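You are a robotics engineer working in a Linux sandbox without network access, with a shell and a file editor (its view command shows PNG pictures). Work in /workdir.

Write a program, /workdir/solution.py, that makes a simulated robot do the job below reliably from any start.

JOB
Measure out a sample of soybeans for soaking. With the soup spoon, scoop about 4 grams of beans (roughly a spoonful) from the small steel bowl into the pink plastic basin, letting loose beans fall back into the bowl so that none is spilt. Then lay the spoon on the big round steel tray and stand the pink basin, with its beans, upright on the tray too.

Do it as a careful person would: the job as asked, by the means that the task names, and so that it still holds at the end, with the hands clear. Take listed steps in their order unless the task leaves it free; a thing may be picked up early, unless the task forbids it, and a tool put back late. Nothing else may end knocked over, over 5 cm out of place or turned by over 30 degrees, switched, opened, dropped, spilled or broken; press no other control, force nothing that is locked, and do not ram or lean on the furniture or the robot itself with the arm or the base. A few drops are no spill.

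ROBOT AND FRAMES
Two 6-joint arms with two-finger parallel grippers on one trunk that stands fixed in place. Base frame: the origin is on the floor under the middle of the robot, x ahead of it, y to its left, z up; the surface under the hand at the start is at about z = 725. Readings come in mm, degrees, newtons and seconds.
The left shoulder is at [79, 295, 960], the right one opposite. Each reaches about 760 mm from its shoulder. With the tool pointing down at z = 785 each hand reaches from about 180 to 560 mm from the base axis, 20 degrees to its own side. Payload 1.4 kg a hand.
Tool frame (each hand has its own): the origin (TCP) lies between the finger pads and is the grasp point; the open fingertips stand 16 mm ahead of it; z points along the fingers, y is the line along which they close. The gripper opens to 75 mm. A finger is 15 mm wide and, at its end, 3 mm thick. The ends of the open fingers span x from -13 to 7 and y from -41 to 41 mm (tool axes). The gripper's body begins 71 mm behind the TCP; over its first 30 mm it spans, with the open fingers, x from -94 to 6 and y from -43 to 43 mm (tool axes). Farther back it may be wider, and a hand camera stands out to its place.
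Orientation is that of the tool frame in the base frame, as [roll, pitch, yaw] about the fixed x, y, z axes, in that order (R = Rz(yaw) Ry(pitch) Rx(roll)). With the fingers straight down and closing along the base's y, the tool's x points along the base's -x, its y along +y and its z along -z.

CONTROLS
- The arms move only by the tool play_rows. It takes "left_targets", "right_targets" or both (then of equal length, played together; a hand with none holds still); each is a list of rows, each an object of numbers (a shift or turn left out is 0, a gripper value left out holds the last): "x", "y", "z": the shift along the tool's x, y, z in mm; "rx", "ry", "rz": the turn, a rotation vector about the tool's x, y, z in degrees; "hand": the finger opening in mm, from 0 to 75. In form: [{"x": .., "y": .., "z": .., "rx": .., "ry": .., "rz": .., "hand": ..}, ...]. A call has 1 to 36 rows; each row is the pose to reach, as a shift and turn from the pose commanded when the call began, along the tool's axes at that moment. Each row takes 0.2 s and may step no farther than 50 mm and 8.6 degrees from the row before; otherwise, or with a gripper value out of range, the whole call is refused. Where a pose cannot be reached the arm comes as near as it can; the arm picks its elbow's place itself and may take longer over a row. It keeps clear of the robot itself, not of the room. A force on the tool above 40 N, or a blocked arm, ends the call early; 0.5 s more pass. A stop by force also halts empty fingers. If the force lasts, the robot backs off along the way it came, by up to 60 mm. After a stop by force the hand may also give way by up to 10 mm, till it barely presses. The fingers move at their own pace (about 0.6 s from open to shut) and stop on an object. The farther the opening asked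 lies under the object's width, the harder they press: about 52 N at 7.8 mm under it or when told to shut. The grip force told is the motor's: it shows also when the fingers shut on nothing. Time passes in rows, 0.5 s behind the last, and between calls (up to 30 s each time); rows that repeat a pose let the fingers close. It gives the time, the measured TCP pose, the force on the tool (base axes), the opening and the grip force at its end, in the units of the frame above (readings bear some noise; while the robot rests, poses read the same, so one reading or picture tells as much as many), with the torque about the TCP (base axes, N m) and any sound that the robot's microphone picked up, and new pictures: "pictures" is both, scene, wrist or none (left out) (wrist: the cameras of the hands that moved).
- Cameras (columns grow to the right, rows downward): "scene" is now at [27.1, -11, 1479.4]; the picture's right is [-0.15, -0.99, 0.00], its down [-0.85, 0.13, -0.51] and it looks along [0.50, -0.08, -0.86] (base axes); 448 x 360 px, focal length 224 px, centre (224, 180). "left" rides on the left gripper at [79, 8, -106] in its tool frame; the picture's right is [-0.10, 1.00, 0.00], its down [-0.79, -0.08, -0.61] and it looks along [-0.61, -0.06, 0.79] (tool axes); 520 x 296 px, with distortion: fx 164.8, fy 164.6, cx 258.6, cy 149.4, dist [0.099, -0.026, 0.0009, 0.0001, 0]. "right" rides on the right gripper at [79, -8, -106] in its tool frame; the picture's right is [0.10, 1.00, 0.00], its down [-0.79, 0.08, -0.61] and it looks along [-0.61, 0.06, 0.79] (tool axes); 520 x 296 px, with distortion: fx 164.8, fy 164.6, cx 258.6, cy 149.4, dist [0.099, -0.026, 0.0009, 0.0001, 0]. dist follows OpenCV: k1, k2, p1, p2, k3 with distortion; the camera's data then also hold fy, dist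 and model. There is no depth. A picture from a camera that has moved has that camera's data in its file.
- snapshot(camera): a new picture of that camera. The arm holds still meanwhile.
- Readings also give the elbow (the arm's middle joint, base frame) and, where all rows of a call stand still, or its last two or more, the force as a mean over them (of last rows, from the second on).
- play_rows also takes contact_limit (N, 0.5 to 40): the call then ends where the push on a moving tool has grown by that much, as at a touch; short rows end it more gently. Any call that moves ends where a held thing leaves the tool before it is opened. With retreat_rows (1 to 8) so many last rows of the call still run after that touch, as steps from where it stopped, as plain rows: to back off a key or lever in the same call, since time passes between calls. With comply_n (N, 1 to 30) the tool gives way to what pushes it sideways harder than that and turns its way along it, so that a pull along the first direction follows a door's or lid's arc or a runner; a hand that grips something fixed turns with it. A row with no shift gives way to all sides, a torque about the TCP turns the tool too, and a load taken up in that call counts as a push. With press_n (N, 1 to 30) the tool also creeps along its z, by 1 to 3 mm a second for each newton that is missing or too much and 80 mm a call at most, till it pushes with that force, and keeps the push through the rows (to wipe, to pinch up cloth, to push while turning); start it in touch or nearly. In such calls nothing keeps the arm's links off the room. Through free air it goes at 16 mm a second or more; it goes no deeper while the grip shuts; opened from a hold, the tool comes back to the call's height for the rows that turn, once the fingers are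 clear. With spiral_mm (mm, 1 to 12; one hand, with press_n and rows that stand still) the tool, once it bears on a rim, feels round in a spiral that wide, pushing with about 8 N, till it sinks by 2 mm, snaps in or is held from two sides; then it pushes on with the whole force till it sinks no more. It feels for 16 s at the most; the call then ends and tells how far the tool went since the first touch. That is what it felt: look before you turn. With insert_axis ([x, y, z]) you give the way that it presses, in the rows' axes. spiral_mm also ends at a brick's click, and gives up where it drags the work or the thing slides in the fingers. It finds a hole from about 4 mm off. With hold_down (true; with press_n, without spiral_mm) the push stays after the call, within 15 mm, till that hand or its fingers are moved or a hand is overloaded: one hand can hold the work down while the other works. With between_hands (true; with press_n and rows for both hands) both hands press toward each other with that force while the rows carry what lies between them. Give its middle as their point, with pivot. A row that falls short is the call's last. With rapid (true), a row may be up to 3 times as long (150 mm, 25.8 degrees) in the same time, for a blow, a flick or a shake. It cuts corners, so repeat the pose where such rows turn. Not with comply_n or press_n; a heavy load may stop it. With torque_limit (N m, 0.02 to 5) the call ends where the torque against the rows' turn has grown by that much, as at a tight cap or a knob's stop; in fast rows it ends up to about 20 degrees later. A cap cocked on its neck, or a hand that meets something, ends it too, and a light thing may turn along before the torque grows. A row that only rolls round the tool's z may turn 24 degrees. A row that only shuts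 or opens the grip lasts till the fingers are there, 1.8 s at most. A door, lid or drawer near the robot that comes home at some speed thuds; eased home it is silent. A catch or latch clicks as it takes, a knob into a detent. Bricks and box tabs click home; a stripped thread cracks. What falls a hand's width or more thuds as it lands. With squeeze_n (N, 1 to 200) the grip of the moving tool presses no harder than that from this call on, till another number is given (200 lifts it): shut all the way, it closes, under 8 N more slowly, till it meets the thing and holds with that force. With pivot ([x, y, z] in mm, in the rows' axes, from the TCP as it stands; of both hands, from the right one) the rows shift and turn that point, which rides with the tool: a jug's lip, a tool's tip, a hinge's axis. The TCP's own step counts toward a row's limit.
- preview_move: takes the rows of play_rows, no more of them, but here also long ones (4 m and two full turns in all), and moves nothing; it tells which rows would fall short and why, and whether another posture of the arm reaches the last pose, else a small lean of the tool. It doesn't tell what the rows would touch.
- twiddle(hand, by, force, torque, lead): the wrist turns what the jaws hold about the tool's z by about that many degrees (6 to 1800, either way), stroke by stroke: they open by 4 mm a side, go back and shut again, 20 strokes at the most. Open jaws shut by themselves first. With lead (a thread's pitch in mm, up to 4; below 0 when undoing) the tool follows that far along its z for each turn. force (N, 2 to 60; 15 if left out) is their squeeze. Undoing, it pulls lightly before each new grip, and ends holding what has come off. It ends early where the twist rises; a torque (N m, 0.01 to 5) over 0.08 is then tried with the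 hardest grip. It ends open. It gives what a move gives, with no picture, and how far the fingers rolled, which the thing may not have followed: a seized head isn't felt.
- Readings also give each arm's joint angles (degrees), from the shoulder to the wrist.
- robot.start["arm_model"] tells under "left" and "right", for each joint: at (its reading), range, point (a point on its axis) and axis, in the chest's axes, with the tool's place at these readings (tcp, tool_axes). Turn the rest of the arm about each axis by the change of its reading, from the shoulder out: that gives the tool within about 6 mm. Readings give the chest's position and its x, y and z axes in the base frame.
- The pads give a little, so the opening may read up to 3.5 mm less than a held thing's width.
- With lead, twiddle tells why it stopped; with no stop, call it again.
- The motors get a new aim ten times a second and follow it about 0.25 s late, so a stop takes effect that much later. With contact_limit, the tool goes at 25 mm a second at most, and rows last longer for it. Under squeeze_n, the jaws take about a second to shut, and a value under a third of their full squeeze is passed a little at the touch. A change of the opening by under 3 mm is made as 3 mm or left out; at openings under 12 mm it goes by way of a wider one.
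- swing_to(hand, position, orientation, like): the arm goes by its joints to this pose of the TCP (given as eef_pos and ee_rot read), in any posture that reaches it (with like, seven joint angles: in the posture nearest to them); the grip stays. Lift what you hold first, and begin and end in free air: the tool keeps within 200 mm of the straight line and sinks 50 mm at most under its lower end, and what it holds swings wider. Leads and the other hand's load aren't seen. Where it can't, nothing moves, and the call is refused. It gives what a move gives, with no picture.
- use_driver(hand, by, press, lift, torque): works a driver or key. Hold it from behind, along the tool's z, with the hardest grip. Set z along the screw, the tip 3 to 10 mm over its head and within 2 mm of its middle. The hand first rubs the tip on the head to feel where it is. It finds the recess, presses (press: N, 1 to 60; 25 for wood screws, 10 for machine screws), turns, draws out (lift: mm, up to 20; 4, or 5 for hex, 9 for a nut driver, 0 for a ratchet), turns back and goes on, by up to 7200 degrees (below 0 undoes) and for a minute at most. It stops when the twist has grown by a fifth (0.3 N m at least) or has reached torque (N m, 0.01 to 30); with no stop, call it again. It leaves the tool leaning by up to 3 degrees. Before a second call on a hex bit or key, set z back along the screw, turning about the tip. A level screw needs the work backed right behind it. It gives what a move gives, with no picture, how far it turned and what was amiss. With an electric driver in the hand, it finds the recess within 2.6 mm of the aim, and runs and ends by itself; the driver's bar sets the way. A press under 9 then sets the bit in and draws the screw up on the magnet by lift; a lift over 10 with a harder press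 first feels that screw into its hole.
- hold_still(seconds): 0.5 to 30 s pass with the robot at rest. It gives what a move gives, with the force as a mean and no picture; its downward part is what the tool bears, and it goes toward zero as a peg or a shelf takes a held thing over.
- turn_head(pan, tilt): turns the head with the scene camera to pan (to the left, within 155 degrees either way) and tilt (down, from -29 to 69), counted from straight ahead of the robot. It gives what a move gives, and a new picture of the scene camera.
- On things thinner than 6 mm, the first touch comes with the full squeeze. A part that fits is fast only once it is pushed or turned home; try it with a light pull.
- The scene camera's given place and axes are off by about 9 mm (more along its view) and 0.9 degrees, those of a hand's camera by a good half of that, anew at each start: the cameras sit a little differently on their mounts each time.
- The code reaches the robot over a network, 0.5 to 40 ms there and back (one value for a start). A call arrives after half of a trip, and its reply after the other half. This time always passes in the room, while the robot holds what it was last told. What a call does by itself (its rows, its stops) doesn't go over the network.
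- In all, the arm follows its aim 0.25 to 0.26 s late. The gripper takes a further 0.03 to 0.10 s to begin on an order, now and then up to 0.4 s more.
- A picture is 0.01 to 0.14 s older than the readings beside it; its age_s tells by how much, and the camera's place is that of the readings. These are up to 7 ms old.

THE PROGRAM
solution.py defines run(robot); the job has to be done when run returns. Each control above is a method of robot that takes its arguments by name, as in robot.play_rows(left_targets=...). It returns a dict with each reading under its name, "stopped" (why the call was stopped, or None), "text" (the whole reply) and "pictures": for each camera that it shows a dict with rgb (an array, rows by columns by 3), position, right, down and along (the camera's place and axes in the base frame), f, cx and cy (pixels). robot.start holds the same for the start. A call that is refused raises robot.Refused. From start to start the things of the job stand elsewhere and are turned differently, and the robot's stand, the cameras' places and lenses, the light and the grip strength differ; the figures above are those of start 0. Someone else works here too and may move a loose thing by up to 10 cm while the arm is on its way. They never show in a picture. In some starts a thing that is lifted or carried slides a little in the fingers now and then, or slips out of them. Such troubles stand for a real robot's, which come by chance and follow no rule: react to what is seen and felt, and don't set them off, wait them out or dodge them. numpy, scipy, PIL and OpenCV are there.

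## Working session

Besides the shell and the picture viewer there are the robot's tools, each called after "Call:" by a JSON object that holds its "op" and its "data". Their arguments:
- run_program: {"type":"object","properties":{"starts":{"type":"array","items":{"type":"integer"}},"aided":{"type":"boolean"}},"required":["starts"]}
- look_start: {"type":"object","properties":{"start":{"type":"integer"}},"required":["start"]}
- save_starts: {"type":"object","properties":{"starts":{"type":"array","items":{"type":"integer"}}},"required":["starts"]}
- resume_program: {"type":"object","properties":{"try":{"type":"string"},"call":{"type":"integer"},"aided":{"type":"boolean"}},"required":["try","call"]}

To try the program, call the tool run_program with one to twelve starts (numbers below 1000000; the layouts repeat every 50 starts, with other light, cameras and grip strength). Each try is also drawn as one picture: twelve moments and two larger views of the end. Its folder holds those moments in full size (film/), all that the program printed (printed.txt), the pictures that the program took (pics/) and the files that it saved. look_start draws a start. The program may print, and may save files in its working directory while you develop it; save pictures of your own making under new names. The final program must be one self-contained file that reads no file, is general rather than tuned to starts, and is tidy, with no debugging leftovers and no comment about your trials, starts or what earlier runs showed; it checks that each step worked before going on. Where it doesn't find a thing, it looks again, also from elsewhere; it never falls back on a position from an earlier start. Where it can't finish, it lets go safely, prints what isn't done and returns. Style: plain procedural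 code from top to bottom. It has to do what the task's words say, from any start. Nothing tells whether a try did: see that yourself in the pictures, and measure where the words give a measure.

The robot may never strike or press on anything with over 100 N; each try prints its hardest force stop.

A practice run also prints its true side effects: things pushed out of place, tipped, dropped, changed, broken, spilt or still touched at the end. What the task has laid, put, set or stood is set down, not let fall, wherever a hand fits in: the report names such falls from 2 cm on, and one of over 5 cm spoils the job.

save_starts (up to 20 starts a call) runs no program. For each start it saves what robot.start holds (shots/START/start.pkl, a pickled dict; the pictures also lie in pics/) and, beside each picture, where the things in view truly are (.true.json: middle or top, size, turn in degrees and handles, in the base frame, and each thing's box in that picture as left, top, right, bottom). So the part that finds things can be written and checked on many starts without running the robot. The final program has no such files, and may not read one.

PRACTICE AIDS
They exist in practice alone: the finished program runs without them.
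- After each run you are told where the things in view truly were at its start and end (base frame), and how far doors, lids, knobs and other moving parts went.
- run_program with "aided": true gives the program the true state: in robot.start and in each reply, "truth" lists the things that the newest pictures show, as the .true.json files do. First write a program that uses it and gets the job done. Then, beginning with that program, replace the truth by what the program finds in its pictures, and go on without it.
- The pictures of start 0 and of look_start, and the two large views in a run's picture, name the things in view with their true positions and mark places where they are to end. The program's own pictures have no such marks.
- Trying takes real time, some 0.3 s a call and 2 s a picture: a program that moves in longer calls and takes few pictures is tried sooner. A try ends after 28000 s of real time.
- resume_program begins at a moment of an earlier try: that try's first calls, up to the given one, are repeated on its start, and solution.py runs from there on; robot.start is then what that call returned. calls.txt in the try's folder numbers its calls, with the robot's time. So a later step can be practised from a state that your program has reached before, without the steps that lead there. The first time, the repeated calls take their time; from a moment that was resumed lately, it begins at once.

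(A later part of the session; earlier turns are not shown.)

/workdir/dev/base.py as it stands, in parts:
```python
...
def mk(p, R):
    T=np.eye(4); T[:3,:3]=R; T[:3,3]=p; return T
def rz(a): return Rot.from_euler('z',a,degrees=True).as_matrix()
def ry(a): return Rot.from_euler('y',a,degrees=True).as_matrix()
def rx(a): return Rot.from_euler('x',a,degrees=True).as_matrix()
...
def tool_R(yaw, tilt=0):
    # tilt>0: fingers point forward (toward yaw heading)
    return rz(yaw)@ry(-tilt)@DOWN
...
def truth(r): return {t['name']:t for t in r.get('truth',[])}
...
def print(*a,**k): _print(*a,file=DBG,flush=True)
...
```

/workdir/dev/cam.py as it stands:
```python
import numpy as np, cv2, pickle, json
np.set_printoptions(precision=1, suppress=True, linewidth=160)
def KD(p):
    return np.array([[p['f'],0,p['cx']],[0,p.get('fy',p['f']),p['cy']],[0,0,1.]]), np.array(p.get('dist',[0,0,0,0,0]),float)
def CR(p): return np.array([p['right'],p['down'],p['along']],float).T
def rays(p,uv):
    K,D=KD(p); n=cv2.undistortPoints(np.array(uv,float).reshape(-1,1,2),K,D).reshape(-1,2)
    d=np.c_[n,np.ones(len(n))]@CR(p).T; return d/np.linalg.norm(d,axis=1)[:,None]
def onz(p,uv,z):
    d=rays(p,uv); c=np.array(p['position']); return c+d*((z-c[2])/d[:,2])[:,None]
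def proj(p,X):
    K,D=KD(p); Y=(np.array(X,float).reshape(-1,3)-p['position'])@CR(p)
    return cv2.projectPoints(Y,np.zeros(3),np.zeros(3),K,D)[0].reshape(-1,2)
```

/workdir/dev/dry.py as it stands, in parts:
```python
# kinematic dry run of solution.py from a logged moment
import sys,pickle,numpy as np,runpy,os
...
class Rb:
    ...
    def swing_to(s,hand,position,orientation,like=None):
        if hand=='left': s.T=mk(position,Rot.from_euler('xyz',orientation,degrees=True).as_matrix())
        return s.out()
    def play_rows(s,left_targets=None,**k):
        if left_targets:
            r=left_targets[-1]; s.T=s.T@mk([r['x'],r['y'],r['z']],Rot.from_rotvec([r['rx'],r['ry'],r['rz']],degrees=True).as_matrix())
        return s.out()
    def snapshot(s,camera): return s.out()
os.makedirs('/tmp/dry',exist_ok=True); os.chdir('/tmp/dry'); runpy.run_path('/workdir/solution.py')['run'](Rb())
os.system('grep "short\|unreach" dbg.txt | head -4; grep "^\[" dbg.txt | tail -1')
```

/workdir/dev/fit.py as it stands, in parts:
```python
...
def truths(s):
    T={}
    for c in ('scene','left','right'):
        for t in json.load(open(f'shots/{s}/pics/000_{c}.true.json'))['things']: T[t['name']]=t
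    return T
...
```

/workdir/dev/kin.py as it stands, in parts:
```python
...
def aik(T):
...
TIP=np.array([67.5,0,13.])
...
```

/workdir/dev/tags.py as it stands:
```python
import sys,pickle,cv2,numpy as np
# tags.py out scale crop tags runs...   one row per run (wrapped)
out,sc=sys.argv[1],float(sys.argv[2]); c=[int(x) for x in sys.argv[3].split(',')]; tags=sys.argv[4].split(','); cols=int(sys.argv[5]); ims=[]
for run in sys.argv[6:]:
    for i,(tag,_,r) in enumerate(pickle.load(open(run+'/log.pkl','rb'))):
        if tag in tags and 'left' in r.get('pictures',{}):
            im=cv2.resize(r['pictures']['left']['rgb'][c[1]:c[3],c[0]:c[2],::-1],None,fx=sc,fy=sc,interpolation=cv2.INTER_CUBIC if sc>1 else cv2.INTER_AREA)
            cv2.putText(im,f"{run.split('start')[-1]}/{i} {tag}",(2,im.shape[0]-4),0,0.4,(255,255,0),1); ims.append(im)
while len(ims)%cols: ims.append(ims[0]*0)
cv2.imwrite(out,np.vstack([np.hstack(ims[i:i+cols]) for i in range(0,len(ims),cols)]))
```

View /workdir/dev/m0.png

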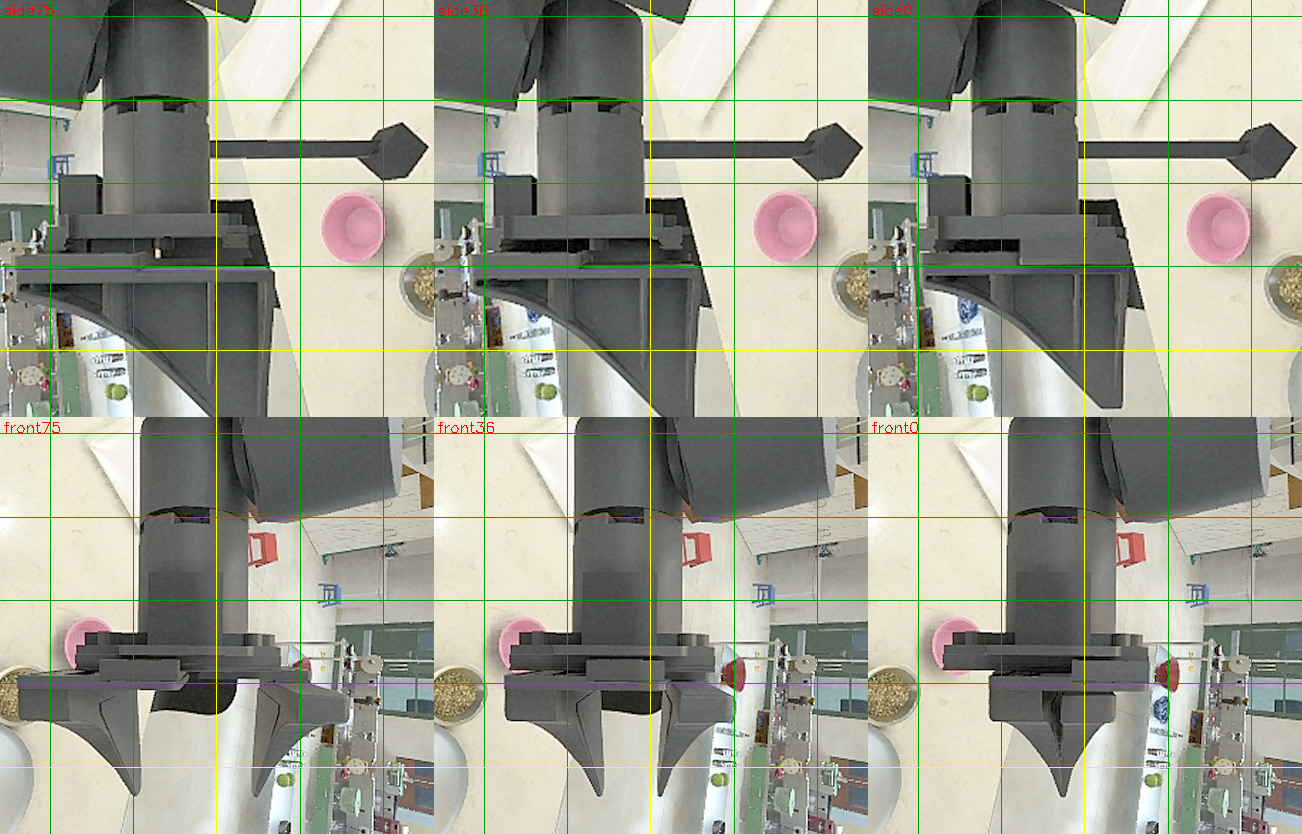

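```bash
cd /workdir; cat > dev/a11.py <<'E'
exec(open('dev/base.py').read().split('_print=')[0]); 
def unit(a): return np.array([np.cos(np.radians(a)),np.sin(np.radians(a)),0])
exec(open('dev/kin.py').read())
LIM=np.array([[-148,173],[-88,118],[2,175],[-88,88],[2,178],[-118,118]])+np.array([[3,-3],[3,-3],[30,-3],[3,-3],[12,-12],[3,-3]])
def ok(T):
    q=aik(T); return q is not None and (q>LIM[:,0]).all() and (q<LIM[:,1]).all()
def sp(c,h,s,z,th,lean):
    R=rz(h)@rx(lean)@ry(th); p=np.array([c[0],c[1],0])+unit(h)*s+[0,0,z]; return mk(p-R@TIP,R)
G=mk([-28,0,19.5],tool_R(180,-30))
P=[(-10,790,40),(-15,772,50),(8,750,50),(30,747,42),(43,755,31),(46,768,22),(42,790,12),(30,805,10),(10,780,60),(10,780,75)]
for D in (320,360,400,450,500,530,560,590,620,650):
    c=np.array([60+D,300,0]); out=[]
    for lean in (0,5,10,15,20,25,30):
        hs=[h for h in range(40,180,4) if all(ok(sp(c,h,s,z,th,-lean)@G) for s,z,th in P)]
        out.append(f"{lean}:{hs[0]}-{hs[-1]}" if hs else f"{lean}:--")
    print(D,*out)
print('dump: max tilt of dish, tip at z=765')
for D in (340,400,450,500,550,600,650,700):
    c=np.array([60+D,300,0]); out=[]
    for th in (90,100,110,120,130):
        hs=[h for h in range(40,181,4) if ok(sp(c,h,0,765,th,0)@G)]
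        out.append(f"{th}:{hs[0]}-{hs[-1]}" if hs else f"{th}:--")
    print(D,*out)
for th in (90,100,110,120,130): T=sp(c,0,0,765,th,0)@G; print(th,(T@[90,8,-120,1])[:3]-c,(T@[6,0,-60,1])[:3]-c)
E
python3 dev/a11.py
```

```text
320 0:88-160 5:88-164 10:92-168 15:92-168 20:92-168 25:92-164 30:96-164
360 0:84-132 5:88-140 10:88-144 15:88-148 20:92-148 25:92-152 30:92-152
400 0:84-116 5:84-124 10:88-128 15:88-132 20:88-136 25:88-140 30:92-140
450 0:88-100 5:84-108 10:84-112 15:88-116 20:88-120 25:88-124 30:88-128
500 0:-- 5:88-92 10:84-96 15:84-104 20:88-108 25:88-112 30:88-116
530 0:-- 5:-- 10:88-88 15:84-92 20:84-100 25:84-104 30:88-108
560 0:-- 5:-- 10:-- 15:-- 20:84-92 25:84-96 30:84-100
590 0:-- 5:-- 10:-- 15:-- 20:-- 25:84-88 30:84-92
620 0:-- 5:-- 10:-- 15:-- 20:-- 25:-- 30:84-88
650 0:-- 5:-- 10:-- 15:-- 20:-- 25:-- 30:--
dump: max tilt of dish, tip at z=765
340 90:100-180 100:112-164 110:136-148 120:-- 130:--
400 90:96-180 100:108-180 110:132-152 120:-- 130:--
450 90:96-180 100:104-180 110:128-168 120:-- 130:--
500 90:100-180 100:104-180 110:124-180 120:132-132 130:--
550 90:108-180 100:108-180 110:124-180 120:128-148 130:--
600 90:120-180 100:116-180 110:120-180 120:128-180 130:--
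650 90:132-180 100:124-180 110:120-180 120:124-180 130:124-124
700 90:156-180 100:140-180 110:132-180 120:128-180 130:132-180
90 [155.4  -8.  842.6] [ 61.5   0.  885.3]
100 [166.5  -8.  814.4] [ 81.4   0.  872.8]
110 [172.6  -8.  784.7] [ 98.9   0.  857. ]
120 [173.4  -8.  754.5] [113.4   0.  838.5]
130 [168.9  -8.  724.5] [124.4   0.  817.7]
```

```bash
cd /workdir; mkdir -p src; cat > src/core.py <<'E'
from types import SimpleNamespace

import cv2
import numpy as np
from scipy import ndimage
from scipy.optimize import least_squares
from scipy.spatial.transform import Rotation

# Lengths are in mm and angles in degrees. A pose is a 4 x 4 matrix.
TABLE = 725.0

# Round things: radius and height of the rim's inner edge, outer radius.
RIM = {"bowl": (58.5, 60.0), "basin": (69.5, 51.0), "tray": (168.0, 19.0)}
OUTER = {"bowl": 66.0, "basin": 78.0, "tray": 172.0}

# The spoon's frame lies under its middle, x toward the dish and z up.
TIP = np.array([67.5, 0.0, 13.0])

# The left arm: shoulder, joint ranges less a margin, and the lag of each joint by friction.
SHOULDER = np.array([60.0, 300.0, 960.0])
LOWEST = np.array([-145, -85, 28, -86, 10, -116.0])
HIGHEST = np.array([170, 115, 172, 86, 170, 116.0])
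LAG = np.array([0.2, 0.65, 0.5, 0.3, 0.25, 0.25])

now = SimpleNamespace()


class Failed(Exception):
    """The job cannot go on."""


class Interrupted(Exception):
    """A move ended early: the arm met something, or the fingers lost what they held."""


# ---------------------------------------------------------------- geometry

def rx(angle):
    c, s = np.cos(np.radians(angle)), np.sin(np.radians(angle))
    return np.array([[1, 0, 0], [0, c, -s], [0, s, c]])


def ry(angle):
    c, s = np.cos(np.radians(angle)), np.sin(np.radians(angle))
    return np.array([[c, 0, s], [0, 1, 0], [-s, 0, c]])


def rz(angle):
    c, s = np.cos(np.radians(angle)), np.sin(np.radians(angle))
    return np.array([[c, -s, 0], [s, c, 0], [0, 0, 1]])


def pose(position, rotation):
    result = np.eye(4)
    result[:3, :3], result[:3, 3] = rotation, position
    return result


def shifted(place, shift):
    return pose(place[:3, 3] + shift, place[:3, :3])


def raised(place, height):
    return shifted(place, [0, 0, height])


def apply(place, points):
    return np.asarray(points) @ place[:3, :3].T + place[:3, 3]


def toward(heading):
    return rz(heading)[:, 0]


def bearing(vector):
    return np.degrees(np.arctan2(vector[1], vector[0]))


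def wrap(angle):
    return (angle + 180) % 360 - 180


def flat_distance(a, b):
    return np.hypot(a[0] - b[0], a[1] - b[1])


def turn_between(a, b):
    return np.degrees(np.arccos(np.clip((np.sum(a[:3, :3] * b[:3, :3]) - 1) / 2, -1, 1)))


def downward(heading, tilt=0.0, lean=0.0):
    """Fingers down with the camera's side toward heading, tilted that way and leant sideways."""
    return rz(heading) @ rx(lean) @ ry(-tilt) @ np.diag([1.0, -1.0, -1.0])


def between(a, b, step, turn):
    """Poses along the straight way from a to b, without a."""
    vector = Rotation.from_matrix(a[:3, :3].T @ b[:3, :3]).as_rotvec()
    count = int(np.ceil(max(np.linalg.norm(b[:3, 3] - a[:3, 3]) / step, turn_between(a, b) / turn, 1)))
    return [pose(a[:3, 3] + (b[:3, 3] - a[:3, 3]) * part,
                 a[:3, :3] @ Rotation.from_rotvec(vector * part).as_matrix())
            for part in np.arange(1, count + 1) / count]


# ---------------------------------------------------------------- the left arm

def tool_at(joints):
    swing, shoulder, elbow, wrist, side, roll = joints
    point = ([20, 0, 0] + 264 * ry(shoulder)[:, 2] + 252.2 * ry(shoulder + elbow - 13.77)[:, 2]
             + 74 * ry(shoulder + elbow + wrist)[:, 2])
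    rotation = rz(-swing) @ ry(shoulder + elbow + wrist) @ rx(90 - side) @ rz(-roll)
    return pose(SHOULDER + rz(-swing) @ point + rotation @ [44, 0, 166.5], rotation)


def joints_for(tool):
    """The joint angles that put the tool there, or None."""
    centre = apply(tool, [-44, 0, -166.5]) - SHOULDER
    swing = -bearing(centre)
    axes, centre = rz(swing) @ tool[:3, :3], rz(swing) @ centre
    pitch = np.degrees(np.arctan2(axes[0, 2], axes[2, 2])) % 360
    out, _, up = centre - [20, 0, 0] - 74 * ry(pitch)[:, 2]
    cosine = (out ** 2 + up ** 2 - 264 ** 2 - 252.2 ** 2) / (2 * 264 * 252.2)
    if abs(cosine) > 1:
        return None
    shoulder = bearing([up, out]) - bearing([264 + 252.2 * cosine, 252.2 * np.sqrt(1 - cosine ** 2)])
    elbow = np.degrees(np.arccos(cosine)) + 13.77
    joints = np.array([swing, shoulder, elbow, pitch - shoulder - elbow,
                       np.degrees(np.arccos(np.clip(-axes[1, 2], -1, 1))), bearing(ry(pitch)[:, 0] @ axes)])
    return joints if (joints > LOWEST).all() and (joints < HIGHEST).all() else None


def hand_points(opening):
    """Points on the skin of the fingers, the gripper, the wrist and the camera, in the tool's frame."""
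    points = []
    for z, back, thick in ((16, -10, 3), (0, -26, 8), (-18, -48, 15), (-35, -72, 24), (-52, -96, 32), (-85, -96, 32)):
        for x in np.linspace(back, 6, 2 + int(-back / 25)):
            points += [(x, side * (opening / 2 + out), z) for side in (-1, 1) for out in (0, thick)]
    for angle in range(0, 360, 45):
        points += [[-44, 0, z] + radius * toward(angle) for z, radius in ((-120, 45), (-170, 45), (-215, 45))]
        points += [[90, 8, -120] + 22 * turn @ toward(angle) for turn in (np.eye(3), rx(90))]
    return np.array(points + [(20, 8, -120), (50, 8, -120)], float)


def clearance(points, ignore=()):
    """How near the points come to the round things, the table and the robot's base plate."""
    points = np.reshape(points, (-1, 3))
    gaps = [np.maximum(points[:, 0] - 166, points[:, 2] - 850)]
    if "table" not in ignore:
        gaps.append(points[:, 2] - TABLE)
    for name, centre in now.places.items():
        if name not in ignore:
            out = np.hypot(*(points[:, :2] - centre[:2]).T) - OUTER[name]
            up = points[:, 2] - TABLE - RIM[name][1]
            gaps.append(np.where((out > 0) & (up > 0), np.hypot(out, up), np.maximum(out, up)))
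    return np.min(gaps)


def room(tools, opening, ignore=()):
    """The hand's least clearance at these poses; very negative where one is out of reach."""
    if any(joints_for(tool) is None for tool in tools):
        return -1000.0
    points = hand_points(opening)
    return clearance([apply(tool, points) for tool in tools], ignore)


# ---------------------------------------------------------------- moving

def read_tool():
    reading = now.reading
    return pose(reading["left_eef_pos"], Rotation.from_euler("xyz", reading["left_ee_rot"], degrees=True).as_matrix())


def read_joints():
    return np.delete(now.reading["left_joint angles"], 2)


def swing(hand, tool):
    now.reading = now.robot.swing_to(
        hand=hand, position=tool[:3, 3].tolist(),
        orientation=Rotation.from_matrix(tool[:3, :3]).as_euler("xyz", degrees=True).tolist())
    if hand == "left":
        now.command = now.aim = tool


def play(commands, opening=None, **options):
    """Sends poses as rows. After an early end the arm's command is taken to be where it stands."""
    for first in range(0, len(commands), 36):
        rows = []
        for command in commands[first:first + 36]:
            change = np.linalg.inv(now.command) @ command
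            numbers = [*change[:3, 3], *Rotation.from_matrix(change[:3, :3]).as_rotvec(degrees=True)]
            rows.append(dict(zip(("x", "y", "z", "rx", "ry", "rz"), map(float, numbers))))
            if opening is not None:
                rows[-1]["hand"] = float(opening)
        now.reading = now.robot.play_rows(left_targets=rows, **options)
        now.command = command
        if now.reading["stopped"]:
            now.command = now.aim = read_tool()
            raise Interrupted(now.reading["stopped"])


def follow(way, opening=None, **options):
    """Runs through a list of joint angles, leading each joint by its lag."""
    commands, last, lead = [], read_joints(), np.zeros(6)
    for joints in way:
        lead = np.where(np.abs(joints - last) > 0.05, np.sign(joints - last) * LAG, lead)
        commands += between(commands[-1] if commands else now.command, tool_at(joints + lead), 48, 8.4)
        last = joints
    now.aim = tool_at(way[-1])
    play(commands, opening, **options)
    dbg("   want", now.aim[:3, 3], "off", read_tool()[:3, 3] - now.aim[:3, 3])


def joint_way(start, goal, step=35.0, turn=6.5):
    """Joint angles evenly spaced from one posture to another."""
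    tools = [tool_at(start + (goal - start) * part) for part in np.linspace(0, 1, 9)]
    count = 8 * max(max(np.linalg.norm(a[:3, 3] - b[:3, 3]) / step, turn_between(a, b) / turn)
                    for a, b in zip(tools, tools[1:]))
    return list(np.linspace(start, goal, int(count) + 2)[1:])


def glide(tools, step=20.0, turn=4.0, opening=None, **options):
    """Moves the tool in straight lines through the given poses."""
    way = [joints_for(tool) for a, b in zip([now.aim] + tools, tools) for tool in between(a, b, step, turn)]
    if way[-1] is None:
        raise Interrupted("a pose is out of reach")
    follow([joints for joints in way if joints is not None], opening, **options)


def sweep(tool, step=35.0, turn=6.5, opening=None):
    """Moves the tool to a pose by the joints' shortest way."""
    start = joints_for(now.aim)
    follow(joint_way(read_joints() if start is None else start, joints_for(tool), step, turn), opening)


def set_fingers(opening, **options):
    play([now.command] * 3, opening, **options)
    return now.reading["left_grip_width"]


def picture(camera="left"):
    return now.robot.snapshot(camera=camera)["pictures"][camera]

E
cat > src/devtail.py <<'E'


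import pickle, builtins
np.set_printoptions(precision=1, suppress=True, linewidth=170)
_LOG = []; _DBG = open("dbg.txt", "w"); _TAG = [""]
def dbg(*a): builtins.print(*a, file=_DBG, flush=True)
def tag(t): _TAG[0] = t
class _Proxy:
    def __init__(s, r): s.r = r; s.start = r.start; s.Refused = r.Refused; _LOG.append(("start", None, r.start)); s.truth = {t["name"]: t for t in r.start.get("truth", [])}
    def __getattr__(s, name):
        def call(**k):
            r = getattr(s.r, name)(**k); _LOG.append((_TAG[0], dict(getattr(now, "places", {})), r))
            s.truth.update({t["name"]: t for t in r.get("truth", [])})
            dbg(f"[{len(_LOG)-1}] {name} {_TAG[0]} t={r.get('time_s')} p={r.get('left_eef_pos')} F={r.get('left_wrist_force')} w={r.get('left_grip_width')}" + (f" STOP {r['stopped']}" if r.get("stopped") else ""))
            if r.get("stopped") or "short" in r.get("text", "") or "sound" in r.get("text", "") or "heard" in r.get("text", ""): dbg("   TEXT", [l for l in r["text"].split("\n") if not l.startswith(("left_", "right_", "chest", "head", "time_s", "left joints"))])
            return r
        return call
_run = run
def run(robot):
    try: _run(_Proxy(robot))
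    except Exception:
        import traceback; dbg(traceback.format_exc()); raise
    finally: pickle.dump(_LOG, open("log.pkl", "wb"))
E
cat > dev/a12.py <<'E'
exec(open('src/core.py').read()); import pickle,json
from fit import truths
np.set_printoptions(precision=1, suppress=True, linewidth=170)
L=pickle.load(open('runs/013_start44/log.pkl','rb')); e=[]
for _,_,r in L:
    now.reading=r; T=read_tool(); q=read_joints(); F=tool_at(q); j=joints_for(T)
    e.append([np.linalg.norm(F[:3,3]-T[:3,3]),turn_between(F,T),0 if j is None else np.abs(j-q).max()])
print(np.max(e,0),np.median(e,0))
G=pose([-28,0,19.5],downward(0,30))
for s in range(50):
    t=truths(s); now.places={k:np.array(t[n]['centre']) for k,n in (('bowl','steel bowl'),('basin','plastic basin'),('tray','round tray')) if n in t}
    if 'soup spoon' not in t: print(s,'no spoon'); continue
    sp=t['soup spoon']; P=pose([*sp['centre'][:2],725],rz(sp['yaw']-90))
    r=room([raised(P@G,h) for h in (0,40,100)],34,('table',))
    best=max((min(room([raised(P@pose([x,0,17],downward(h,a,l)),z) for z in (0,40,80)],28,('table',)),25)-abs(l)*.3-abs(a)*.1,x,h,a,l) for x in (-10,-25) for h in (0,180) for a in (-30,-20,-10,0,10,20) for l in (-15,0,15))
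    print(s,'D',*(int(flat_distance(now.places[k],SHOULDER)) for k in now.places),'direct',int(r),'other',np.array(best),'dist',*(int(flat_distance(now.places[k],sp['centre'])) for k in now.places))
E
python3 dev/a12.py
```

```text
[0.8 0.2 0.4] [0.3 0.1 0.1]
0 D 438 505 564 direct -1000 other [ 12.9 -10.  180.   20.    0. ] dist 279 325 456
1 D 457 421 564 direct -1000 other [ 25. -10. 180.   0.   0.] dist 235 205 418
2 D 456 386 552 direct -2 other [ 21.3 -25.  180.    0.    0. ] dist 165 211 319
3 D 502 521 633 direct 45 other [ 25. -10.   0.   0.   0.] dist 207 296 367
4 D 411 471 522 direct -22 other [ 24. -10.   0. -10.   0.] dist 239 193 458
5 D 411 428 522 direct -1000 other [ 20.7 -10.  180.   10.    0. ] dist 185 267 294
6 D 549 497 662 direct -1000 other [ 25. -10.   0.   0.   0.] dist 179 222 360
7 D 501 612 585 direct -11 other [ 25. -10.   0.   0.   0.] dist 212 312 379
8 D 503 502 564 direct 0 other [ 20.6 -10.  180.   20.    0. ] dist 302 337 395
9 D 503 624 662 direct 92 other [ 25. -10. 180.   0.   0.] dist 176 340 376
10 D 549 578 662 direct -1000 other [ 25. -25. 180.   0.   0.] dist 230 182 447
11 D 510 544 623 direct -34 other [ 24. -10. 180.  10.   0.] dist 156 313 289
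12 D 456 450 552 direct -1000 other [ 23. -10. 180.  20.   0.] dist 286 264 445
13 D 480 498 592 direct -1000 other [ 23. -10. 180.  20.   0.] dist 280 298 437
14 D 468 475 607 direct 117 other [ 25. -10. 180.   0.   0.] dist 304 218 522
15 D 523 640 623 direct 19 other [ 25. -10. 180.   0.   0.] dist 286 351 471
16 D 551 520 623 direct -1000 other [ 25. -10. 180.   0.   0.] dist 207 269 300
17 D 480 494 592 direct 34 other [ 25. -10. 180.   0.   0.] dist 149 290 292
18 D 501 552 585 direct 53 other [ 25. -10. 180.   0.   0.] dist 223 181 433
19 D 552 558 623 direct 67 other [ 25. -10. 180.   0.   0.] dist 208 245 375
20 D 438 432 564 direct -1000 other [ 23. -10. 180.  20.   0.] dist 295 245 481
21 D 456 469 552 direct -19 other [ 25. -10. 180.   0.   0.] dist 259 277 413
22 D 444 627 623 direct 42 other [ 25. -10. 180.   0.   0.] dist 243 370 542
23 D 411 451 522 direct 15 other [ 25. -10.   0.   0.   0.] dist 279 242 473
24 D 523 581 623 direct 121 other [ 25. -10. 180.   0.   0.] dist 228 201 441
25 D 438 355 564 direct -21 other [ 24. -10. 180.  10.   0.] dist 253 167 426
26 D 387 530 623 direct 133 other [ 25. -10.   0.   0.   0.] dist 222 260 535
27 D 411 488 522 direct 54 other [ 25. -10. 180.   0.   0.] dist 281 262 485
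28 D 516 418 633 direct -1000 other [ 23.7 -10.  180.   10.    0. ] dist 321 210 491
29 D 549 624 662 direct -1000 other [ 25. -10. 180.   0.   0.] dist 258 357 412
30 D 606 594 662 direct -1000 other [ 25. -10. 180.   0.   0.] dist 240 277 364
31 D 480 534 592 direct -55 other [ 23. -10. 180.  20.   0.] dist 222 339 352
32 D 523 564 623 direct -1000 other [ 23. -10. 180.  20.   0.] dist 135 246 299
33 D 571 470 623 direct -1000 other [ 25. -10. 180.   0.   0.] dist 224 250 333
34 D 411 425 522 direct -2 other [ 25. -10.   0.   0.   0.] dist 161 233 305
35 D 523 602 623 direct -1000 other [ 25. -10. 180.   0.   0.] dist 181 335 328
36 D 324 525 518 direct 81 other [ 25. -10. 180.   0.   0.] dist 212 323 490
37 D 480 569 592 direct 42 other [ 25. -10. 180.   0.   0.] dist 260 262 469
38 D 456 465 552 direct -1000 other [ 25. -10. 180.   0.   0.] dist 229 201 414
39 D 487 401 564 direct -1000 other [ 22.6 -10.  180.   20.    0. ] dist 278 323 302
40 D 456 522 552 direct 59 other [ 25. -10. 180.   0.   0.] dist 193 275 354
41 D 438 470 564 direct -40 other [ 24. -10. 180.  10.   0.] dist 351 280 551
42 D 480 575 592 direct 18 other [ 25. -10.   0.   0.   0.] dist 197 308 363
43 D 456 532 552 direct -1000 other [ 24. -10. 180.  10.   0.] dist 221 321 367
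44 D 406 495 633 direct 57 other [ 25. -10. 180.   0.   0.] dist 206 175 464
45 D 438 503 564 direct -1000 other [ 24. -10. 180.  10.   0.] dist 294 263 502
46 D 452 629 662 direct -1000 other [ 25. -10. 180.   0.   0.] dist 194 331 455
47 D 581 513 633 direct -1000 other [ 25. -10.   0.   0.   0.] dist 244 204 409
48 D 508 447 633 direct -12 other [ 25. -10.   0.   0.   0.] dist 264 203 444
49 D 480 494 592 direct -21 other [ 24. -10.   0. -10.   0.] dist 205 202 397
```

```bash
cd /workdir; cat > dev/t10.py <<'E'
NAMES = dict(bowl="steel bowl", basin="plastic basin", tray="round tray")
def spoon_at(centre, heading, ahead, z, pitch, lean=0.0):
    rotation = rz(heading) @ rx(lean) @ ry(pitch)
    return pose([centre[0], centre[1], z] + ahead * toward(heading) - rotation @ TIP, rotation)
def look(t):
    tag(t); picture(); T = now.robot.truth
    now.places = {k: np.array(T[n]["centre"]) for k, n in NAMES.items()}
    dbg("   truth", T["soup spoon"], now.places); return T["soup spoon"]
def tipping_way(centre, G, z):
    best = None
    for final in range(125, 85, -5):
        way = []
        for pitch in np.linspace(final, 20, 8):
            options = []
            for turn in range(70, 181, 5):
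                for lean in (0, -10, -20, -30):
                    tool = spoon_at(centre, bearing(centre - SHOULDER) + turn, -10 if pitch > 60 else 15, z + max(0, 60 - pitch) * .8, pitch, lean) @ G
                    q = joints_for(tool)
                    if q is not None and room([tool], 11) > 12:
                        options.append((-lean + (np.abs(q - joints_for(way[-1][1])).max() if way else abs(turn - 135) * .1), tool))
            if not options: break
            way.append((pitch, min(options, key=lambda o: o[0])[1]))
        else: return way[::-1]
def run(robot):
    now.robot, now.reading = robot, robot.start
    swing("right", pose([230, -450, 1000], downward(150)))
    swing("left", pose([330, 250, 950], downward(180)))
    G = pose([-28, 0, 19.5], downward(0, 30))
    lying = lambda s: pose([*s["centre"][:2], TABLE], rz(s["yaw"] - 90))
    s = look("survey")
    for k in range(3):
        P = lying(s); sweep(raised(P @ G, 110), opening=34); look("hover"); glide([raised(P @ G, 18)]); s = look("near")
        if np.linalg.norm(lying(s) - P) < 3: break
        glide([raised(P @ G, 110)])
    glide([raised(P @ G, -7)], step=6); set_fingers(0); glide([raised(P @ G, 110)]); s = look("lifted")
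    table = int(now.places["bowl"][0]) % 2
    for n, (deep, sheds) in enumerate(((0, (60, 70, 80)), (3, (65, 75, 85)), (-2, (70, 80, 90)))):
        def path(b, h, lean, dz=0): return [spoon_at(b, h, a, z + dz + (deep if z < 760 else 0), p, lean) @ G for a, z, p in
            [(20, 805, 15), (-15, 772, 52), (8, 748, 50), (30, 745, 42), (43, 753, 31), (46, 768, 22), (35, 785, 22)] + [(10, 778, p) for p in sheds]]
        b = now.places["bowl"]
        lean, h = next((l, bearing(b - SHOULDER) + t) for l in range(0, -40, -5) for t in range(86, 120, 2) if all(joints_for(x) is not None for d in (-6, 6) for x in path(b + d * toward(bearing(b - SHOULDER)), bearing(b - SHOULDER) + t, l)))
        dbg("lean", lean, "h", h)
        W = path(b, h, lean); sweep(raised(W[0], 30)); glide([W[0]]); s = look("over")
        off = np.array(s["centre"]) - apply(read_tool() @ np.linalg.inv(G), [0, 0, 6.5]); dbg("off", off); off = off * (np.linalg.norm(off) < 25)
        W = path(now.places["bowl"] - off, h, lean, -off[2])
        glide([W[1]]); glide(W[2:7], 6, 3); look("scooped")
        for p, T in zip(sheds, W[7:]): glide([T], 8, 4); set_fingers(0); look(f"shed{p}")
        glide([W[6], W[0]], 10, 5); look("level")
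        target = SHOULDER + 480 * toward(15) if table else now.places["basin"] - off
        if table:
            target = max((SHOULDER + d * toward(a) for d in (450, 500, 550) for a in range(-10, 21, 5)), key=lambda c: min(flat_distance(c, x) for x in now.places.values()))
        way = tipping_way(target, G, 750 if table else 768)
        glide([raised(W[0], 10)]); sweep(raised(way[0][1], 10), 25, 4); look("load")
        for p, T in way:
            sweep(T, 15, 4)
            if p > 85: set_fingers(0); look(f"tip{int(p)}")
        q = joints_for(T)
        follow([q + [0, 0, 0, 0, 0, 4 * (-1) ** k] for k in range(8)] + [q]); look("wiggle")
        play([raised(now.command, 18 * (k % 2)) for k in range(1, 9)]); look("bounce")
        for p, T in way[::-1][1:]: sweep(T, 30, 7)
        look("after")
        for d in (150, 120, 200, 250):
            V = pose([*(target - d * toward(bearing(target - SHOULDER)) * .3)[:2], 830], downward(bearing(target - SHOULDER) + 180, -d / 10))
            if room([V], 11) > 10 and n == 2: sweep(raised(V, 30)); glide([V]); look("pile"); break
E
cat src/core.py dev/t10.py src/devtail.py > solution.py
cat > dev/dry2.py <<'E'
# kinematic dry run with truth
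import sys,pickle,json,os,numpy as np
from scipy.spatial.transform import Rotation as Rot
src=open('solution.py').read()
for n in sys.argv[1:]:
    os.chdir('/workdir'); st=pickle.load(open(f'shots/{n}/start.pkl','rb')); st['truth']=sum((json.load(open(f'shots/{n}/pics/000_{c}.true.json'))['things'] for c in('scene','left')),[])
    os.makedirs('/tmp/dry',exist_ok=True); os.chdir('/tmp/dry'); g={}; exec(compile(src,'solution','exec'),g)
    class Rb:
        start=st; T=np.eye(4); Refused=KeyError; t=0
        def out(s):
            r=dict(st); r['left_eef_pos']=s.T[:3,3]; r['left_ee_rot']=Rot.from_matrix(s.T[:3,:3]).as_euler('xyz',degrees=True); q=g['joints_for'](s.T)
            if q is not None: s.q=q
            r['left_joint angles']=np.insert(getattr(s,'q',np.zeros(6)),2,0); r['time_s']=round(s.t,1); return r
        def swing_to(s,hand,position,orientation,like=None):
            if hand=='left': s.T=g['pose'](position,Rot.from_euler('xyz',orientation,degrees=True).as_matrix())
            return s.out()
        def play_rows(s,left_targets=None,**k):
            r=left_targets[-1]; s.t+=.5+.2*len(left_targets); s.T=s.T@g['pose']([r['x'],r['y'],r['z']],Rot.from_rotvec([r['rx'],r['ry'],r['rz']],degrees=True).as_matrix()); return s.out()
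        def snapshot(s,camera): return s.out()
    try: g['run'](Rb())
    except Exception as e: print(n,'EXC',repr(e)); os.system('tail -8 dbg.txt')
    print(n,end=' ',flush=True); os.system('grep "^lean" dbg.txt | head -1; grep -o " tip[0-9]* \| pile " dbg.txt | tail -2 | tr -d "\n"; grep "^\[" dbg.txt | tail -1 | cut -c1-40')
E
python3 -W ignore dev/dry2.py 14 19 24 26 36 9 3 15
```

```text
   want [376.7 -55.8 846. ] off [ 1.9 -1.1  6.8]
Traceback (most recent call last):
  File "solution", line 327, in run
  File "solution", line 296, in run
  File "solution", line 233, in sweep
  File "solution", line 216, in joint_way
TypeError: unsupported operand type(s) for -: 'NoneType' and 'float'

14 EXC TypeError("unsupported operand type(s) for -: 'NoneType' and 'float'")
14 lean 0 h 52.19442890773481
[29] play_rows level t=35.5 p=[378.7 -56
19 lean -15 h 65.00550187716676
 tip110  pile [146] snapshot pile t=181.9 p=[437.6 436
   truth {'name': 'soup spoon', 'centre': [438.0, 263.0, 731.0], 'size': [40.0, 135.0, 13.0], 'yaw': 35.0, 'tilt': 0, 'foot_top_z': [725.0, 738.0], 'box': [255, 77, 316, 131]} {'bowl': array([520.,  50., 755.]), 'basin': array([637., 231., 751.]), 'tray': array([ 460., -178.,  735.])}
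Traceback (most recent call last):
  File "solution", line 327, in run
  File "solution", line 307, in run
  File "solution", line 233, in sweep
  File "solution", line 216, in joint_way
TypeError: unsupported operand type(s) for -: 'NoneType' and 'float'

24 EXC TypeError("unsupported operand type(s) for -: 'NoneType' and 'float'")
24 lean -10 h 59.47688139368797
 tip120  tip120 [150] snapshot after t=185.9 p=[615.5 15
26 lean 0 h 61.964225033123356
 tip120  pile [152] snapshot pile t=182.2 p=[535.7 217
36 lean 0 h 60.430468666732224
 tip120  pile [152] snapshot pile t=186.4 p=[526.  196
9 lean -10 h 55.56331072854019
 tip120  pile [152] snapshot pile t=187.6 p=[597.4 201
3 lean -10 h 57.089327024958834
 tip120  pile [152] snapshot pile t=179.6 p=[530.3 243
15 lean -10 h 59.47688139368797
 tip120  pile [152] snapshot pile t=180.6 p=[616.2 215
```

```bash
cd /workdir; python3 - <<'E'
s=open('dev/t10.py').read()
s=s.replace("sweep(raised(W[0], 30)); glide([W[0]])","sweep(W[0])").replace("(20, 805, 15)","(20, 812, 15)").replace("glide([raised(W[0], 10)]); sweep(raised(way[0][1], 10), 25, 4)","sweep(way[0][1], 25, 4)")
s=s.replace('table = int(now.places["bowl"][0]) % 2','table = int(flat_distance(now.places["bowl"], SHOULDER)) in (324, 468)')
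s=s.replace("z + max(0, 60 - pitch) * .8","z + max(0, 60 - pitch) * (.9 if z > 760 else 1.4)")
open('dev/t10.py','w').write(s)
E
cat src/core.py dev/t10.py src/devtail.py > solution.py; python3 -W ignore dev/dry2.py 14 19 24 26 36 9
```

```text
14 lean 0 h 52.19442890773481
 tip110  pile [140] snapshot pile t=186.5 p=[532.3 471
19 lean -15 h 65.00550187716676
 tip120  pile [146] snapshot pile t=175.8 p=[570.4 283
   truth {'name': 'soup spoon', 'centre': [438.0, 263.0, 731.0], 'size': [40.0, 135.0, 13.0], 'yaw': 35.0, 'tilt': 0, 'foot_top_z': [725.0, 738.0], 'box': [255, 77, 316, 131]} {'bowl': array([520.,  50., 755.]), 'basin': array([637., 231., 751.]), 'tray': array([ 460., -178.,  735.])}
Traceback (most recent call last):
  File "solution", line 327, in run
  File "solution", line 307, in run
  File "solution", line 233, in sweep
  File "solution", line 216, in joint_way
TypeError: unsupported operand type(s) for -: 'NoneType' and 'float'

24 EXC TypeError("unsupported operand type(s) for -: 'NoneType' and 'float'")
24 lean -10 h 59.47688139368797
 tip120  tip120 [144] snapshot after t=181.1 p=[615.5 15
26 lean 0 h 61.964225033123356
 tip120  pile [146] snapshot pile t=177.4 p=[535.7 217
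36 lean 0 h 60.430468666732224
 tip110  pile [140] snapshot pile t=185.9 p=[532.3 471
9 lean -10 h 55.56331072854019
 tip120  pile [146] snapshot pile t=182.8 p=[597.4 201
```

```bash
cd /workdir; sed -i 's/if room(\[V\], 11) > 10 and n == 2/if room([V, raised(V, 30)], 11) > 10 and n == 2/' dev/t10.py; cat src/core.py dev/t10.py src/devtail.py > solution.py; python3 -W ignore dev/dry2.py 24
```

```text
24 lean -10 h 59.47688139368797
 tip120  pile [147] snapshot pile t=185.3 p=[574.6 237
```

Call:
{"op": "run_program", "data": {"starts": [14,19,24,26,36,9], "aided": true}}

```text
start 14: the program crashed; ended at 12 s after 10 calls; force stops 0; side effects: none; picture: runs/015_start14/film.png
truly, at the start (base frame, mm): soup spoon middle [340.0, 294.0, 731.0], turned -21.0 degrees; steel bowl middle [420.0, 0.0, 755.0], turned 90.0 degrees; plastic basin middle [515.0, 163.0, 751.0], turned 167.0 degrees; round tray middle [360.0, -228.0, 735.0], turned 90.0 degrees
truly, at the end (base frame, mm): soup spoon middle [343.0, 301.0, 731.0], turned -23.0 degrees; steel bowl middle [420.0, 0.0, 755.0], turned 90.0 degrees; plastic basin middle [515.0, 163.0, 751.0], turned 167.0 degrees; round tray middle [360.0, -228.0, 735.0], turned 90.0 degrees; tea cup middle [401.0, -669.0, 781.0], turned 90.0 degrees; tea tray middle [515.0, -600.0, 742.0], turned 87.0 degrees; tea cup middle [408.0, -745.0, 781.0], turned 90.0 degrees; tea cup middle [472.0, -748.0, 781.0], turned 90.0 degrees; teapot lid middle [568.0, -716.0, 888.0], turned -120.0 degrees
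Traceback (most recent call last):
  File "solution.py", line 327, in run
    try: _run(_Proxy(robot))
         ~~~~^^^^^^^^^^^^^^^
  File "solution.py", line 278, in run
    glide([raised(P @ G, -7)], step=6); set_fingers(0); glide([raised(P @ G, 110)]); s = look("lifted")
                                                        ~~~~~^^^^^^^^^^^^^^^^^^^^^^
  File "solution.py", line 227, in glide
    follow([joints for joints in way if joints is not None], opening, **options)
    ~~~~~~^^^^^^^^^^^^^^^^^^^^^^^^^^^^^^^^^^^^^^^^^^^^^^^^^^^^^^^^^^^^^^^^^^^^^^
  File "solution.py", line 210, in follow
    play(commands, opening, **options)
    ~~~~^^^^^^^^^^^^^^^^^^^^^^^^^^^^^^
  File "solution.py", line 199, in play
    raise Interrupted(now.reading["stopped"])
<run_path>.Interrupted: stopped in row 5 (left hand): the held thing left the tool; the commanded pose is now the measured one

start 19: the program ran to its end; ended at 185 s after 146 calls; force stops 0; side effects: spoon is still touched; picture: runs/015_start19/film.png
truly, at the start (base frame, mm): soup spoon middle [390.0, 191.0, 731.0], turned 151.0 degrees; steel bowl middle [569.0, 84.0, 755.0], turned -108.0 degrees; plastic basin middle [618.0, 283.0, 751.0], turned 125.0 degrees; round tray middle [460.0, -178.0, 735.0], turned 90.0 degrees
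truly, at the end (base frame, mm): soup spoon middle [560.0, 283.0, 797.0], turned -92.0 degrees; steel bowl middle [570.0, 91.0, 755.0], turned -105.0 degrees; plastic basin middle [611.0, 303.0, 751.0], turned 147.0 degrees; round tray middle [460.0, -178.0, 735.0], turned 90.0 degrees; tea cup middle [502.0, -619.0, 781.0], turned 90.0 degrees; tea cup middle [508.0, -695.0, 781.0], turned 90.0 degrees

start 24: the program ran to its end; ended at 191 s after 147 calls; force stops 0; side effects: spoon is still touched; something was spilt; picture: runs/015_start24/film.png
truly, at the start (base frame, mm): soup spoon middle [438.0, 263.0, 731.0], turned 35.0 degrees; steel bowl middle [520.0, 50.0, 755.0], turned 90.0 degrees; plastic basin middle [637.0, 231.0, 751.0], turned 124.0 degrees; round tray middle [460.0, -178.0, 735.0], turned 90.0 degrees
truly, at the end (base frame, mm): soup spoon middle [567.0, 238.0, 804.0], turned -97.0 degrees; steel bowl middle [521.0, 51.0, 755.0], turned 90.0 degrees; plastic basin middle [637.0, 231.0, 751.0], turned 124.0 degrees; round tray middle [460.0, -178.0, 735.0], turned 90.0 degrees; tea cup middle [501.0, -619.0, 781.0], turned 90.0 degrees; tea cup middle [508.0, -695.0, 781.0], turned 90.0 degrees

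start 26: the program crashed; ended at 19 s after 20 calls; force stops 0; side effects: none; picture: runs/015_start26/film.png
truly, at the start (base frame, mm): soup spoon middle [362.0, 348.0, 731.0], turned -39.0 degrees; steel bowl middle [408.0, 130.0, 755.0], turned -17.0 degrees; plastic basin middle [583.0, 210.0, 751.0], turned -1.0 degrees; round tray middle [460.0, -178.0, 735.0], turned 90.0 degrees
truly, at the end (base frame, mm): soup spoon middle [367.0, 292.0, 731.0], turned -43.0 degrees; steel bowl middle [408.0, 130.0, 755.0], turned -17.0 degrees; plastic basin middle [583.0, 210.0, 751.0], turned -1.0 degrees; round tray middle [460.0, -178.0, 735.0], turned 90.0 degrees; tea cup middle [501.0, -619.0, 781.0], turned 90.0 degrees; tea cup middle [508.0, -695.0, 781.0], turned 90.0 degrees
Traceback (most recent call last):
  File "solution.py", line 327, in run
    try: _run(_Proxy(robot))
         ~~~~^^^^^^^^^^^^^^^
  File "solution.py", line 278, in run
    glide([raised(P @ G, -7)], step=6); set_fingers(0); glide([raised(P @ G, 110)]); s = look("lifted")
                                                        ~~~~~^^^^^^^^^^^^^^^^^^^^^^
  File "solution.py", line 227, in glide
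    follow([joints for joints in way if joints is not None], opening, **options)
    ~~~~~~^^^^^^^^^^^^^^^^^^^^^^^^^^^^^^^^^^^^^^^^^^^^^^^^^^^^^^^^^^^^^^^^^^^^^^
  File "solution.py", line 210, in follow
    play(commands, opening, **options)
    ~~~~^^^^^^^^^^^^^^^^^^^^^^^^^^^^^^
  File "solution.py", line 199, in play
    raise Interrupted(now.reading["stopped"])
<run_path>.Interrupted: stopped in row 6 (left hand): the held thing left the tool; the commanded pose is now the measured one

start 36: the program ran to its end; ended at 195 s after 140 calls; force stops 0; side effects: spilled 10 ml or g; spoon is still touched; something was spilt; picture: runs/015_start36/film.png
truly, at the start (base frame, mm): soup spoon middle [292.0, 347.0, 731.0], turned -5.0 degrees; steel bowl middle [342.0, 140.0, 755.0], turned 168.0 degrees; plastic basin middle [573.0, 187.0, 751.0], turned 88.0 degrees; round tray middle [332.0, -142.0, 735.0], turned -179.0 degrees
truly, at the end (base frame, mm): soup spoon middle [520.0, 469.0, 797.0], turned -69.0 degrees; steel bowl middle [345.0, 145.0, 755.0], turned 169.0 degrees; plastic basin middle [573.0, 187.0, 751.0], turned 88.0 degrees; round tray middle [332.0, -142.0, 735.0], turned -179.0 degrees; bagged shirt middle [635.0, 770.0, 735.0]; tea cup middle [402.0, -619.0, 781.0], turned 90.0 degrees; tea tray middle [515.0, -550.0, 742.0], turned 87.0 degrees; tea cup middle [473.0, -698.0, 781.0], turned 90.0 degrees; teapot middle [570.0, -663.0, 818.0], turned -120.0 degrees

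start 9: the program crashed; ended at 32 s after 22 calls; force stops 0; side effects: spoon is still touched; picture: runs/015_start9/film.png
truly, at the start (base frame, mm): soup spoon middle [339.0, 129.0, 731.0], turned -10.0 degrees; steel bowl middle [494.0, 45.0, 755.0], turned -18.0 degrees; plastic basin middle [674.0, 188.0, 751.0], turned 156.0 degrees; round tray middle [460.0, -228.0, 735.0], turned 90.0 degrees
truly, at the end (base frame, mm): soup spoon middle [483.0, 39.0, 835.0], turned 147.0 degrees; steel bowl middle [498.0, 45.0, 755.0], turned -23.0 degrees; plastic basin middle [674.0, 188.0, 751.0], turned 156.0 degrees; round tray middle [460.0, -228.0, 735.0], turned 90.0 degrees; tea cup middle [501.0, -669.0, 781.0], turned 90.0 degrees
Traceback (most recent call last):
  File "solution.py", line 327, in run
    try: _run(_Proxy(robot))
         ~~~~^^^^^^^^^^^^^^^
  File "solution.py", line 290, in run
    for p, T in zip(sheds, W[7:]): glide([T], 8, 4); set_fingers(0); look(f"shed{p}")
                                   ~~~~~^^^^^^^^^^^
  File "solution.py", line 226, in glide
    raise Interrupted("a pose is out of reach")
<run_path>.Interrupted: a pose is out of reach
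```

```bash
cd /workdir; tail -22 runs/015_start14/dbg.txt | head -14 | cut -c1-330; echo; grep -n -B9 -A2 STOP runs/015_start26/dbg.txt | cut -c1-330; for s in 19 24 36 9; do grep -A4 "lifted" runs/015_start$s/dbg.txt | head -2 | cut -c1-200; grep "^off" runs/015_start$s/dbg.txt; grep TEXT runs/015_start$s/dbg.txt | cut -c1-200 | sort | uniq -c; done; python3 dev/tags.py dev/m0.png 1 150,0,370,190 near,lifted 6 runs/015_start14 runs/015_start26 runs/015_start19 runs/015_start24 runs/015_start36 runs/015_start9
```

```text
[8] play_rows near t=9.0 p=[351.4, 321.1, 742.2] F=[-5.0, 0.0, 5.1] w=33.9
   want [350.  320.1 737.5] off [1.4 1.  4.7]
[9] play_rows near t=10.4 p=[351.8, 320.3, 742.5] F=[-3.5, -1.2, 4.4] w=10.9
[10] play_rows near t=11.8 p=[351.2, 320.8, 832.1] F=[-0.6, -0.3, -2.0] w=0.0 STOP stopped in row 5 (left hand): the held thing left the tool; the commanded pose is now the measured one
   TEXT ['stopped in row 5 (left hand): the held thing left the tool; the commanded pose is now the measured one']
Traceback (most recent call last):
  File "solution.py", line 327, in run
    try: _run(_Proxy(robot))
         ~~~~^^^^^^^^^^^^^^^
  File "solution.py", line 278, in run
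    glide([raised(P @ G, -7)], step=6); set_fingers(0); glide([raised(P @ G, 110)]); s = look("lifted")
                                                        ~~~~~^^^^^^^^^^^^^^^^^^^^^^
  File "solution.py", line 227, in glide
    follow([joints for joints in way if joints is not None], opening, **options)

27-[15] snapshot hover t=None p=None F=None w=None
28-   truth {'name': 'soup spoon', 'centre': [349.0, 256.0, 731.0], 'size': [40.0, 135.0, 13.0], 'yaw': -31.0, 'tilt': 0, 'foot_top_z': [725.0, 738.0]} {'bowl': array([408., 130., 755.]), 'basin': array([583., 210., 751.]), 'tray': array([ 460., -178.,  735.])}
29-[16] play_rows hover t=14.3 p=[362.0, 280.1, 762.1] F=[-0.4, -0.3, 1.6] w=34.0
30-   want [363.4 280.  762.5] off [-1.4  0.1 -0.4]
31-[17] snapshot near t=None p=None F=None w=None
32-   truth {'name': 'soup spoon', 'centre': [349.0, 256.0, 731.0], 'size': [40.0, 135.0, 13.0], 'yaw': -31.0, 'tilt': 0, 'foot_top_z': [725.0, 738.0]} {'bowl': array([408., 130., 755.]), 'basin': array([583., 210., 751.]), 'tray': array([ 460., -178.,  735.])}
33-[18] play_rows near t=15.8 p=[364.5, 280.5, 741.2] F=[-4.0, -0.6, 5.3] w=34.0
34-   want [363.4 280.  737.5] off [1.1 0.5 3.7]
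35-[19] play_rows near t=17.1 p=[362.1, 280.9, 740.9] F=[-2.6, 0.0, 3.9] w=10.7
36:[20] play_rows near t=18.8 p=[363.0, 280.7, 854.6] F=[0.1, -0.3, -3.3] w=0.0 STOP stopped in row 6 (left hand): the held thing left the tool; the commanded pose is now the measured one
37-   TEXT ['stopped in row 6 (left hand): the held thing left the tool; the commanded pose is now the measured one']
38-Traceback (most recent call last):
[11] snapshot lifted t=None p=None F=None w=None
   truth {'name': 'soup spoon', 'centre': [393.0, 191.0, 845.0], 'size': [40.0, 135.0, 13.0], 'yaw': 149.0, 'tilt': 1, 'foot_top_z': [839.0, 852.0]} {'bowl': array([569.,  84., 755.]), 'basin': array(
off [ 0.  -1.2  2.7]
off [-0.1 -1.3  3.2]
off [-0.5 -0.2  3. ]
[11] snapshot lifted t=None p=None F=None w=None
   truth {'name': 'soup spoon', 'centre': [434.0, 263.0, 836.0], 'size': [40.0, 135.0, 13.0], 'yaw': 34.0, 'tilt': 2, 'foot_top_z': [827.0, 844.0]} {'bowl': array([520.,  50., 755.]), 'basin': array([
off [1.8 2.1 7. ]
off [1.4 0.6 5.3]
off [1.3 1.1 5.2]
[11] snapshot lifted t=None p=None F=None w=None
   truth {'name': 'soup spoon', 'centre': [295.0, 348.0, 840.0], 'size': [40.0, 135.0, 13.0], 'yaw': -4.0, 'tilt': 1, 'foot_top_z': [832.0, 848.0]} {'bowl': array([342., 140., 755.]), 'basin': array([
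off [-3.3  3.6 -5.5]
off [-3.7  3.1 -5.6]
off [-4.   3.4 -6.3]
[11] snapshot lifted t=None p=None F=None w=None
   truth {'name': 'soup spoon', 'centre': [344.0, 128.0, 844.0], 'size': [40.0, 135.0, 13.0], 'yaw': -8.0, 'tilt': 2, 'foot_top_z': [836.0, 852.0]} {'bowl': array([494.,  45., 755.]), 'basin': array([
off [-6.9 -1.9  1. ]
```

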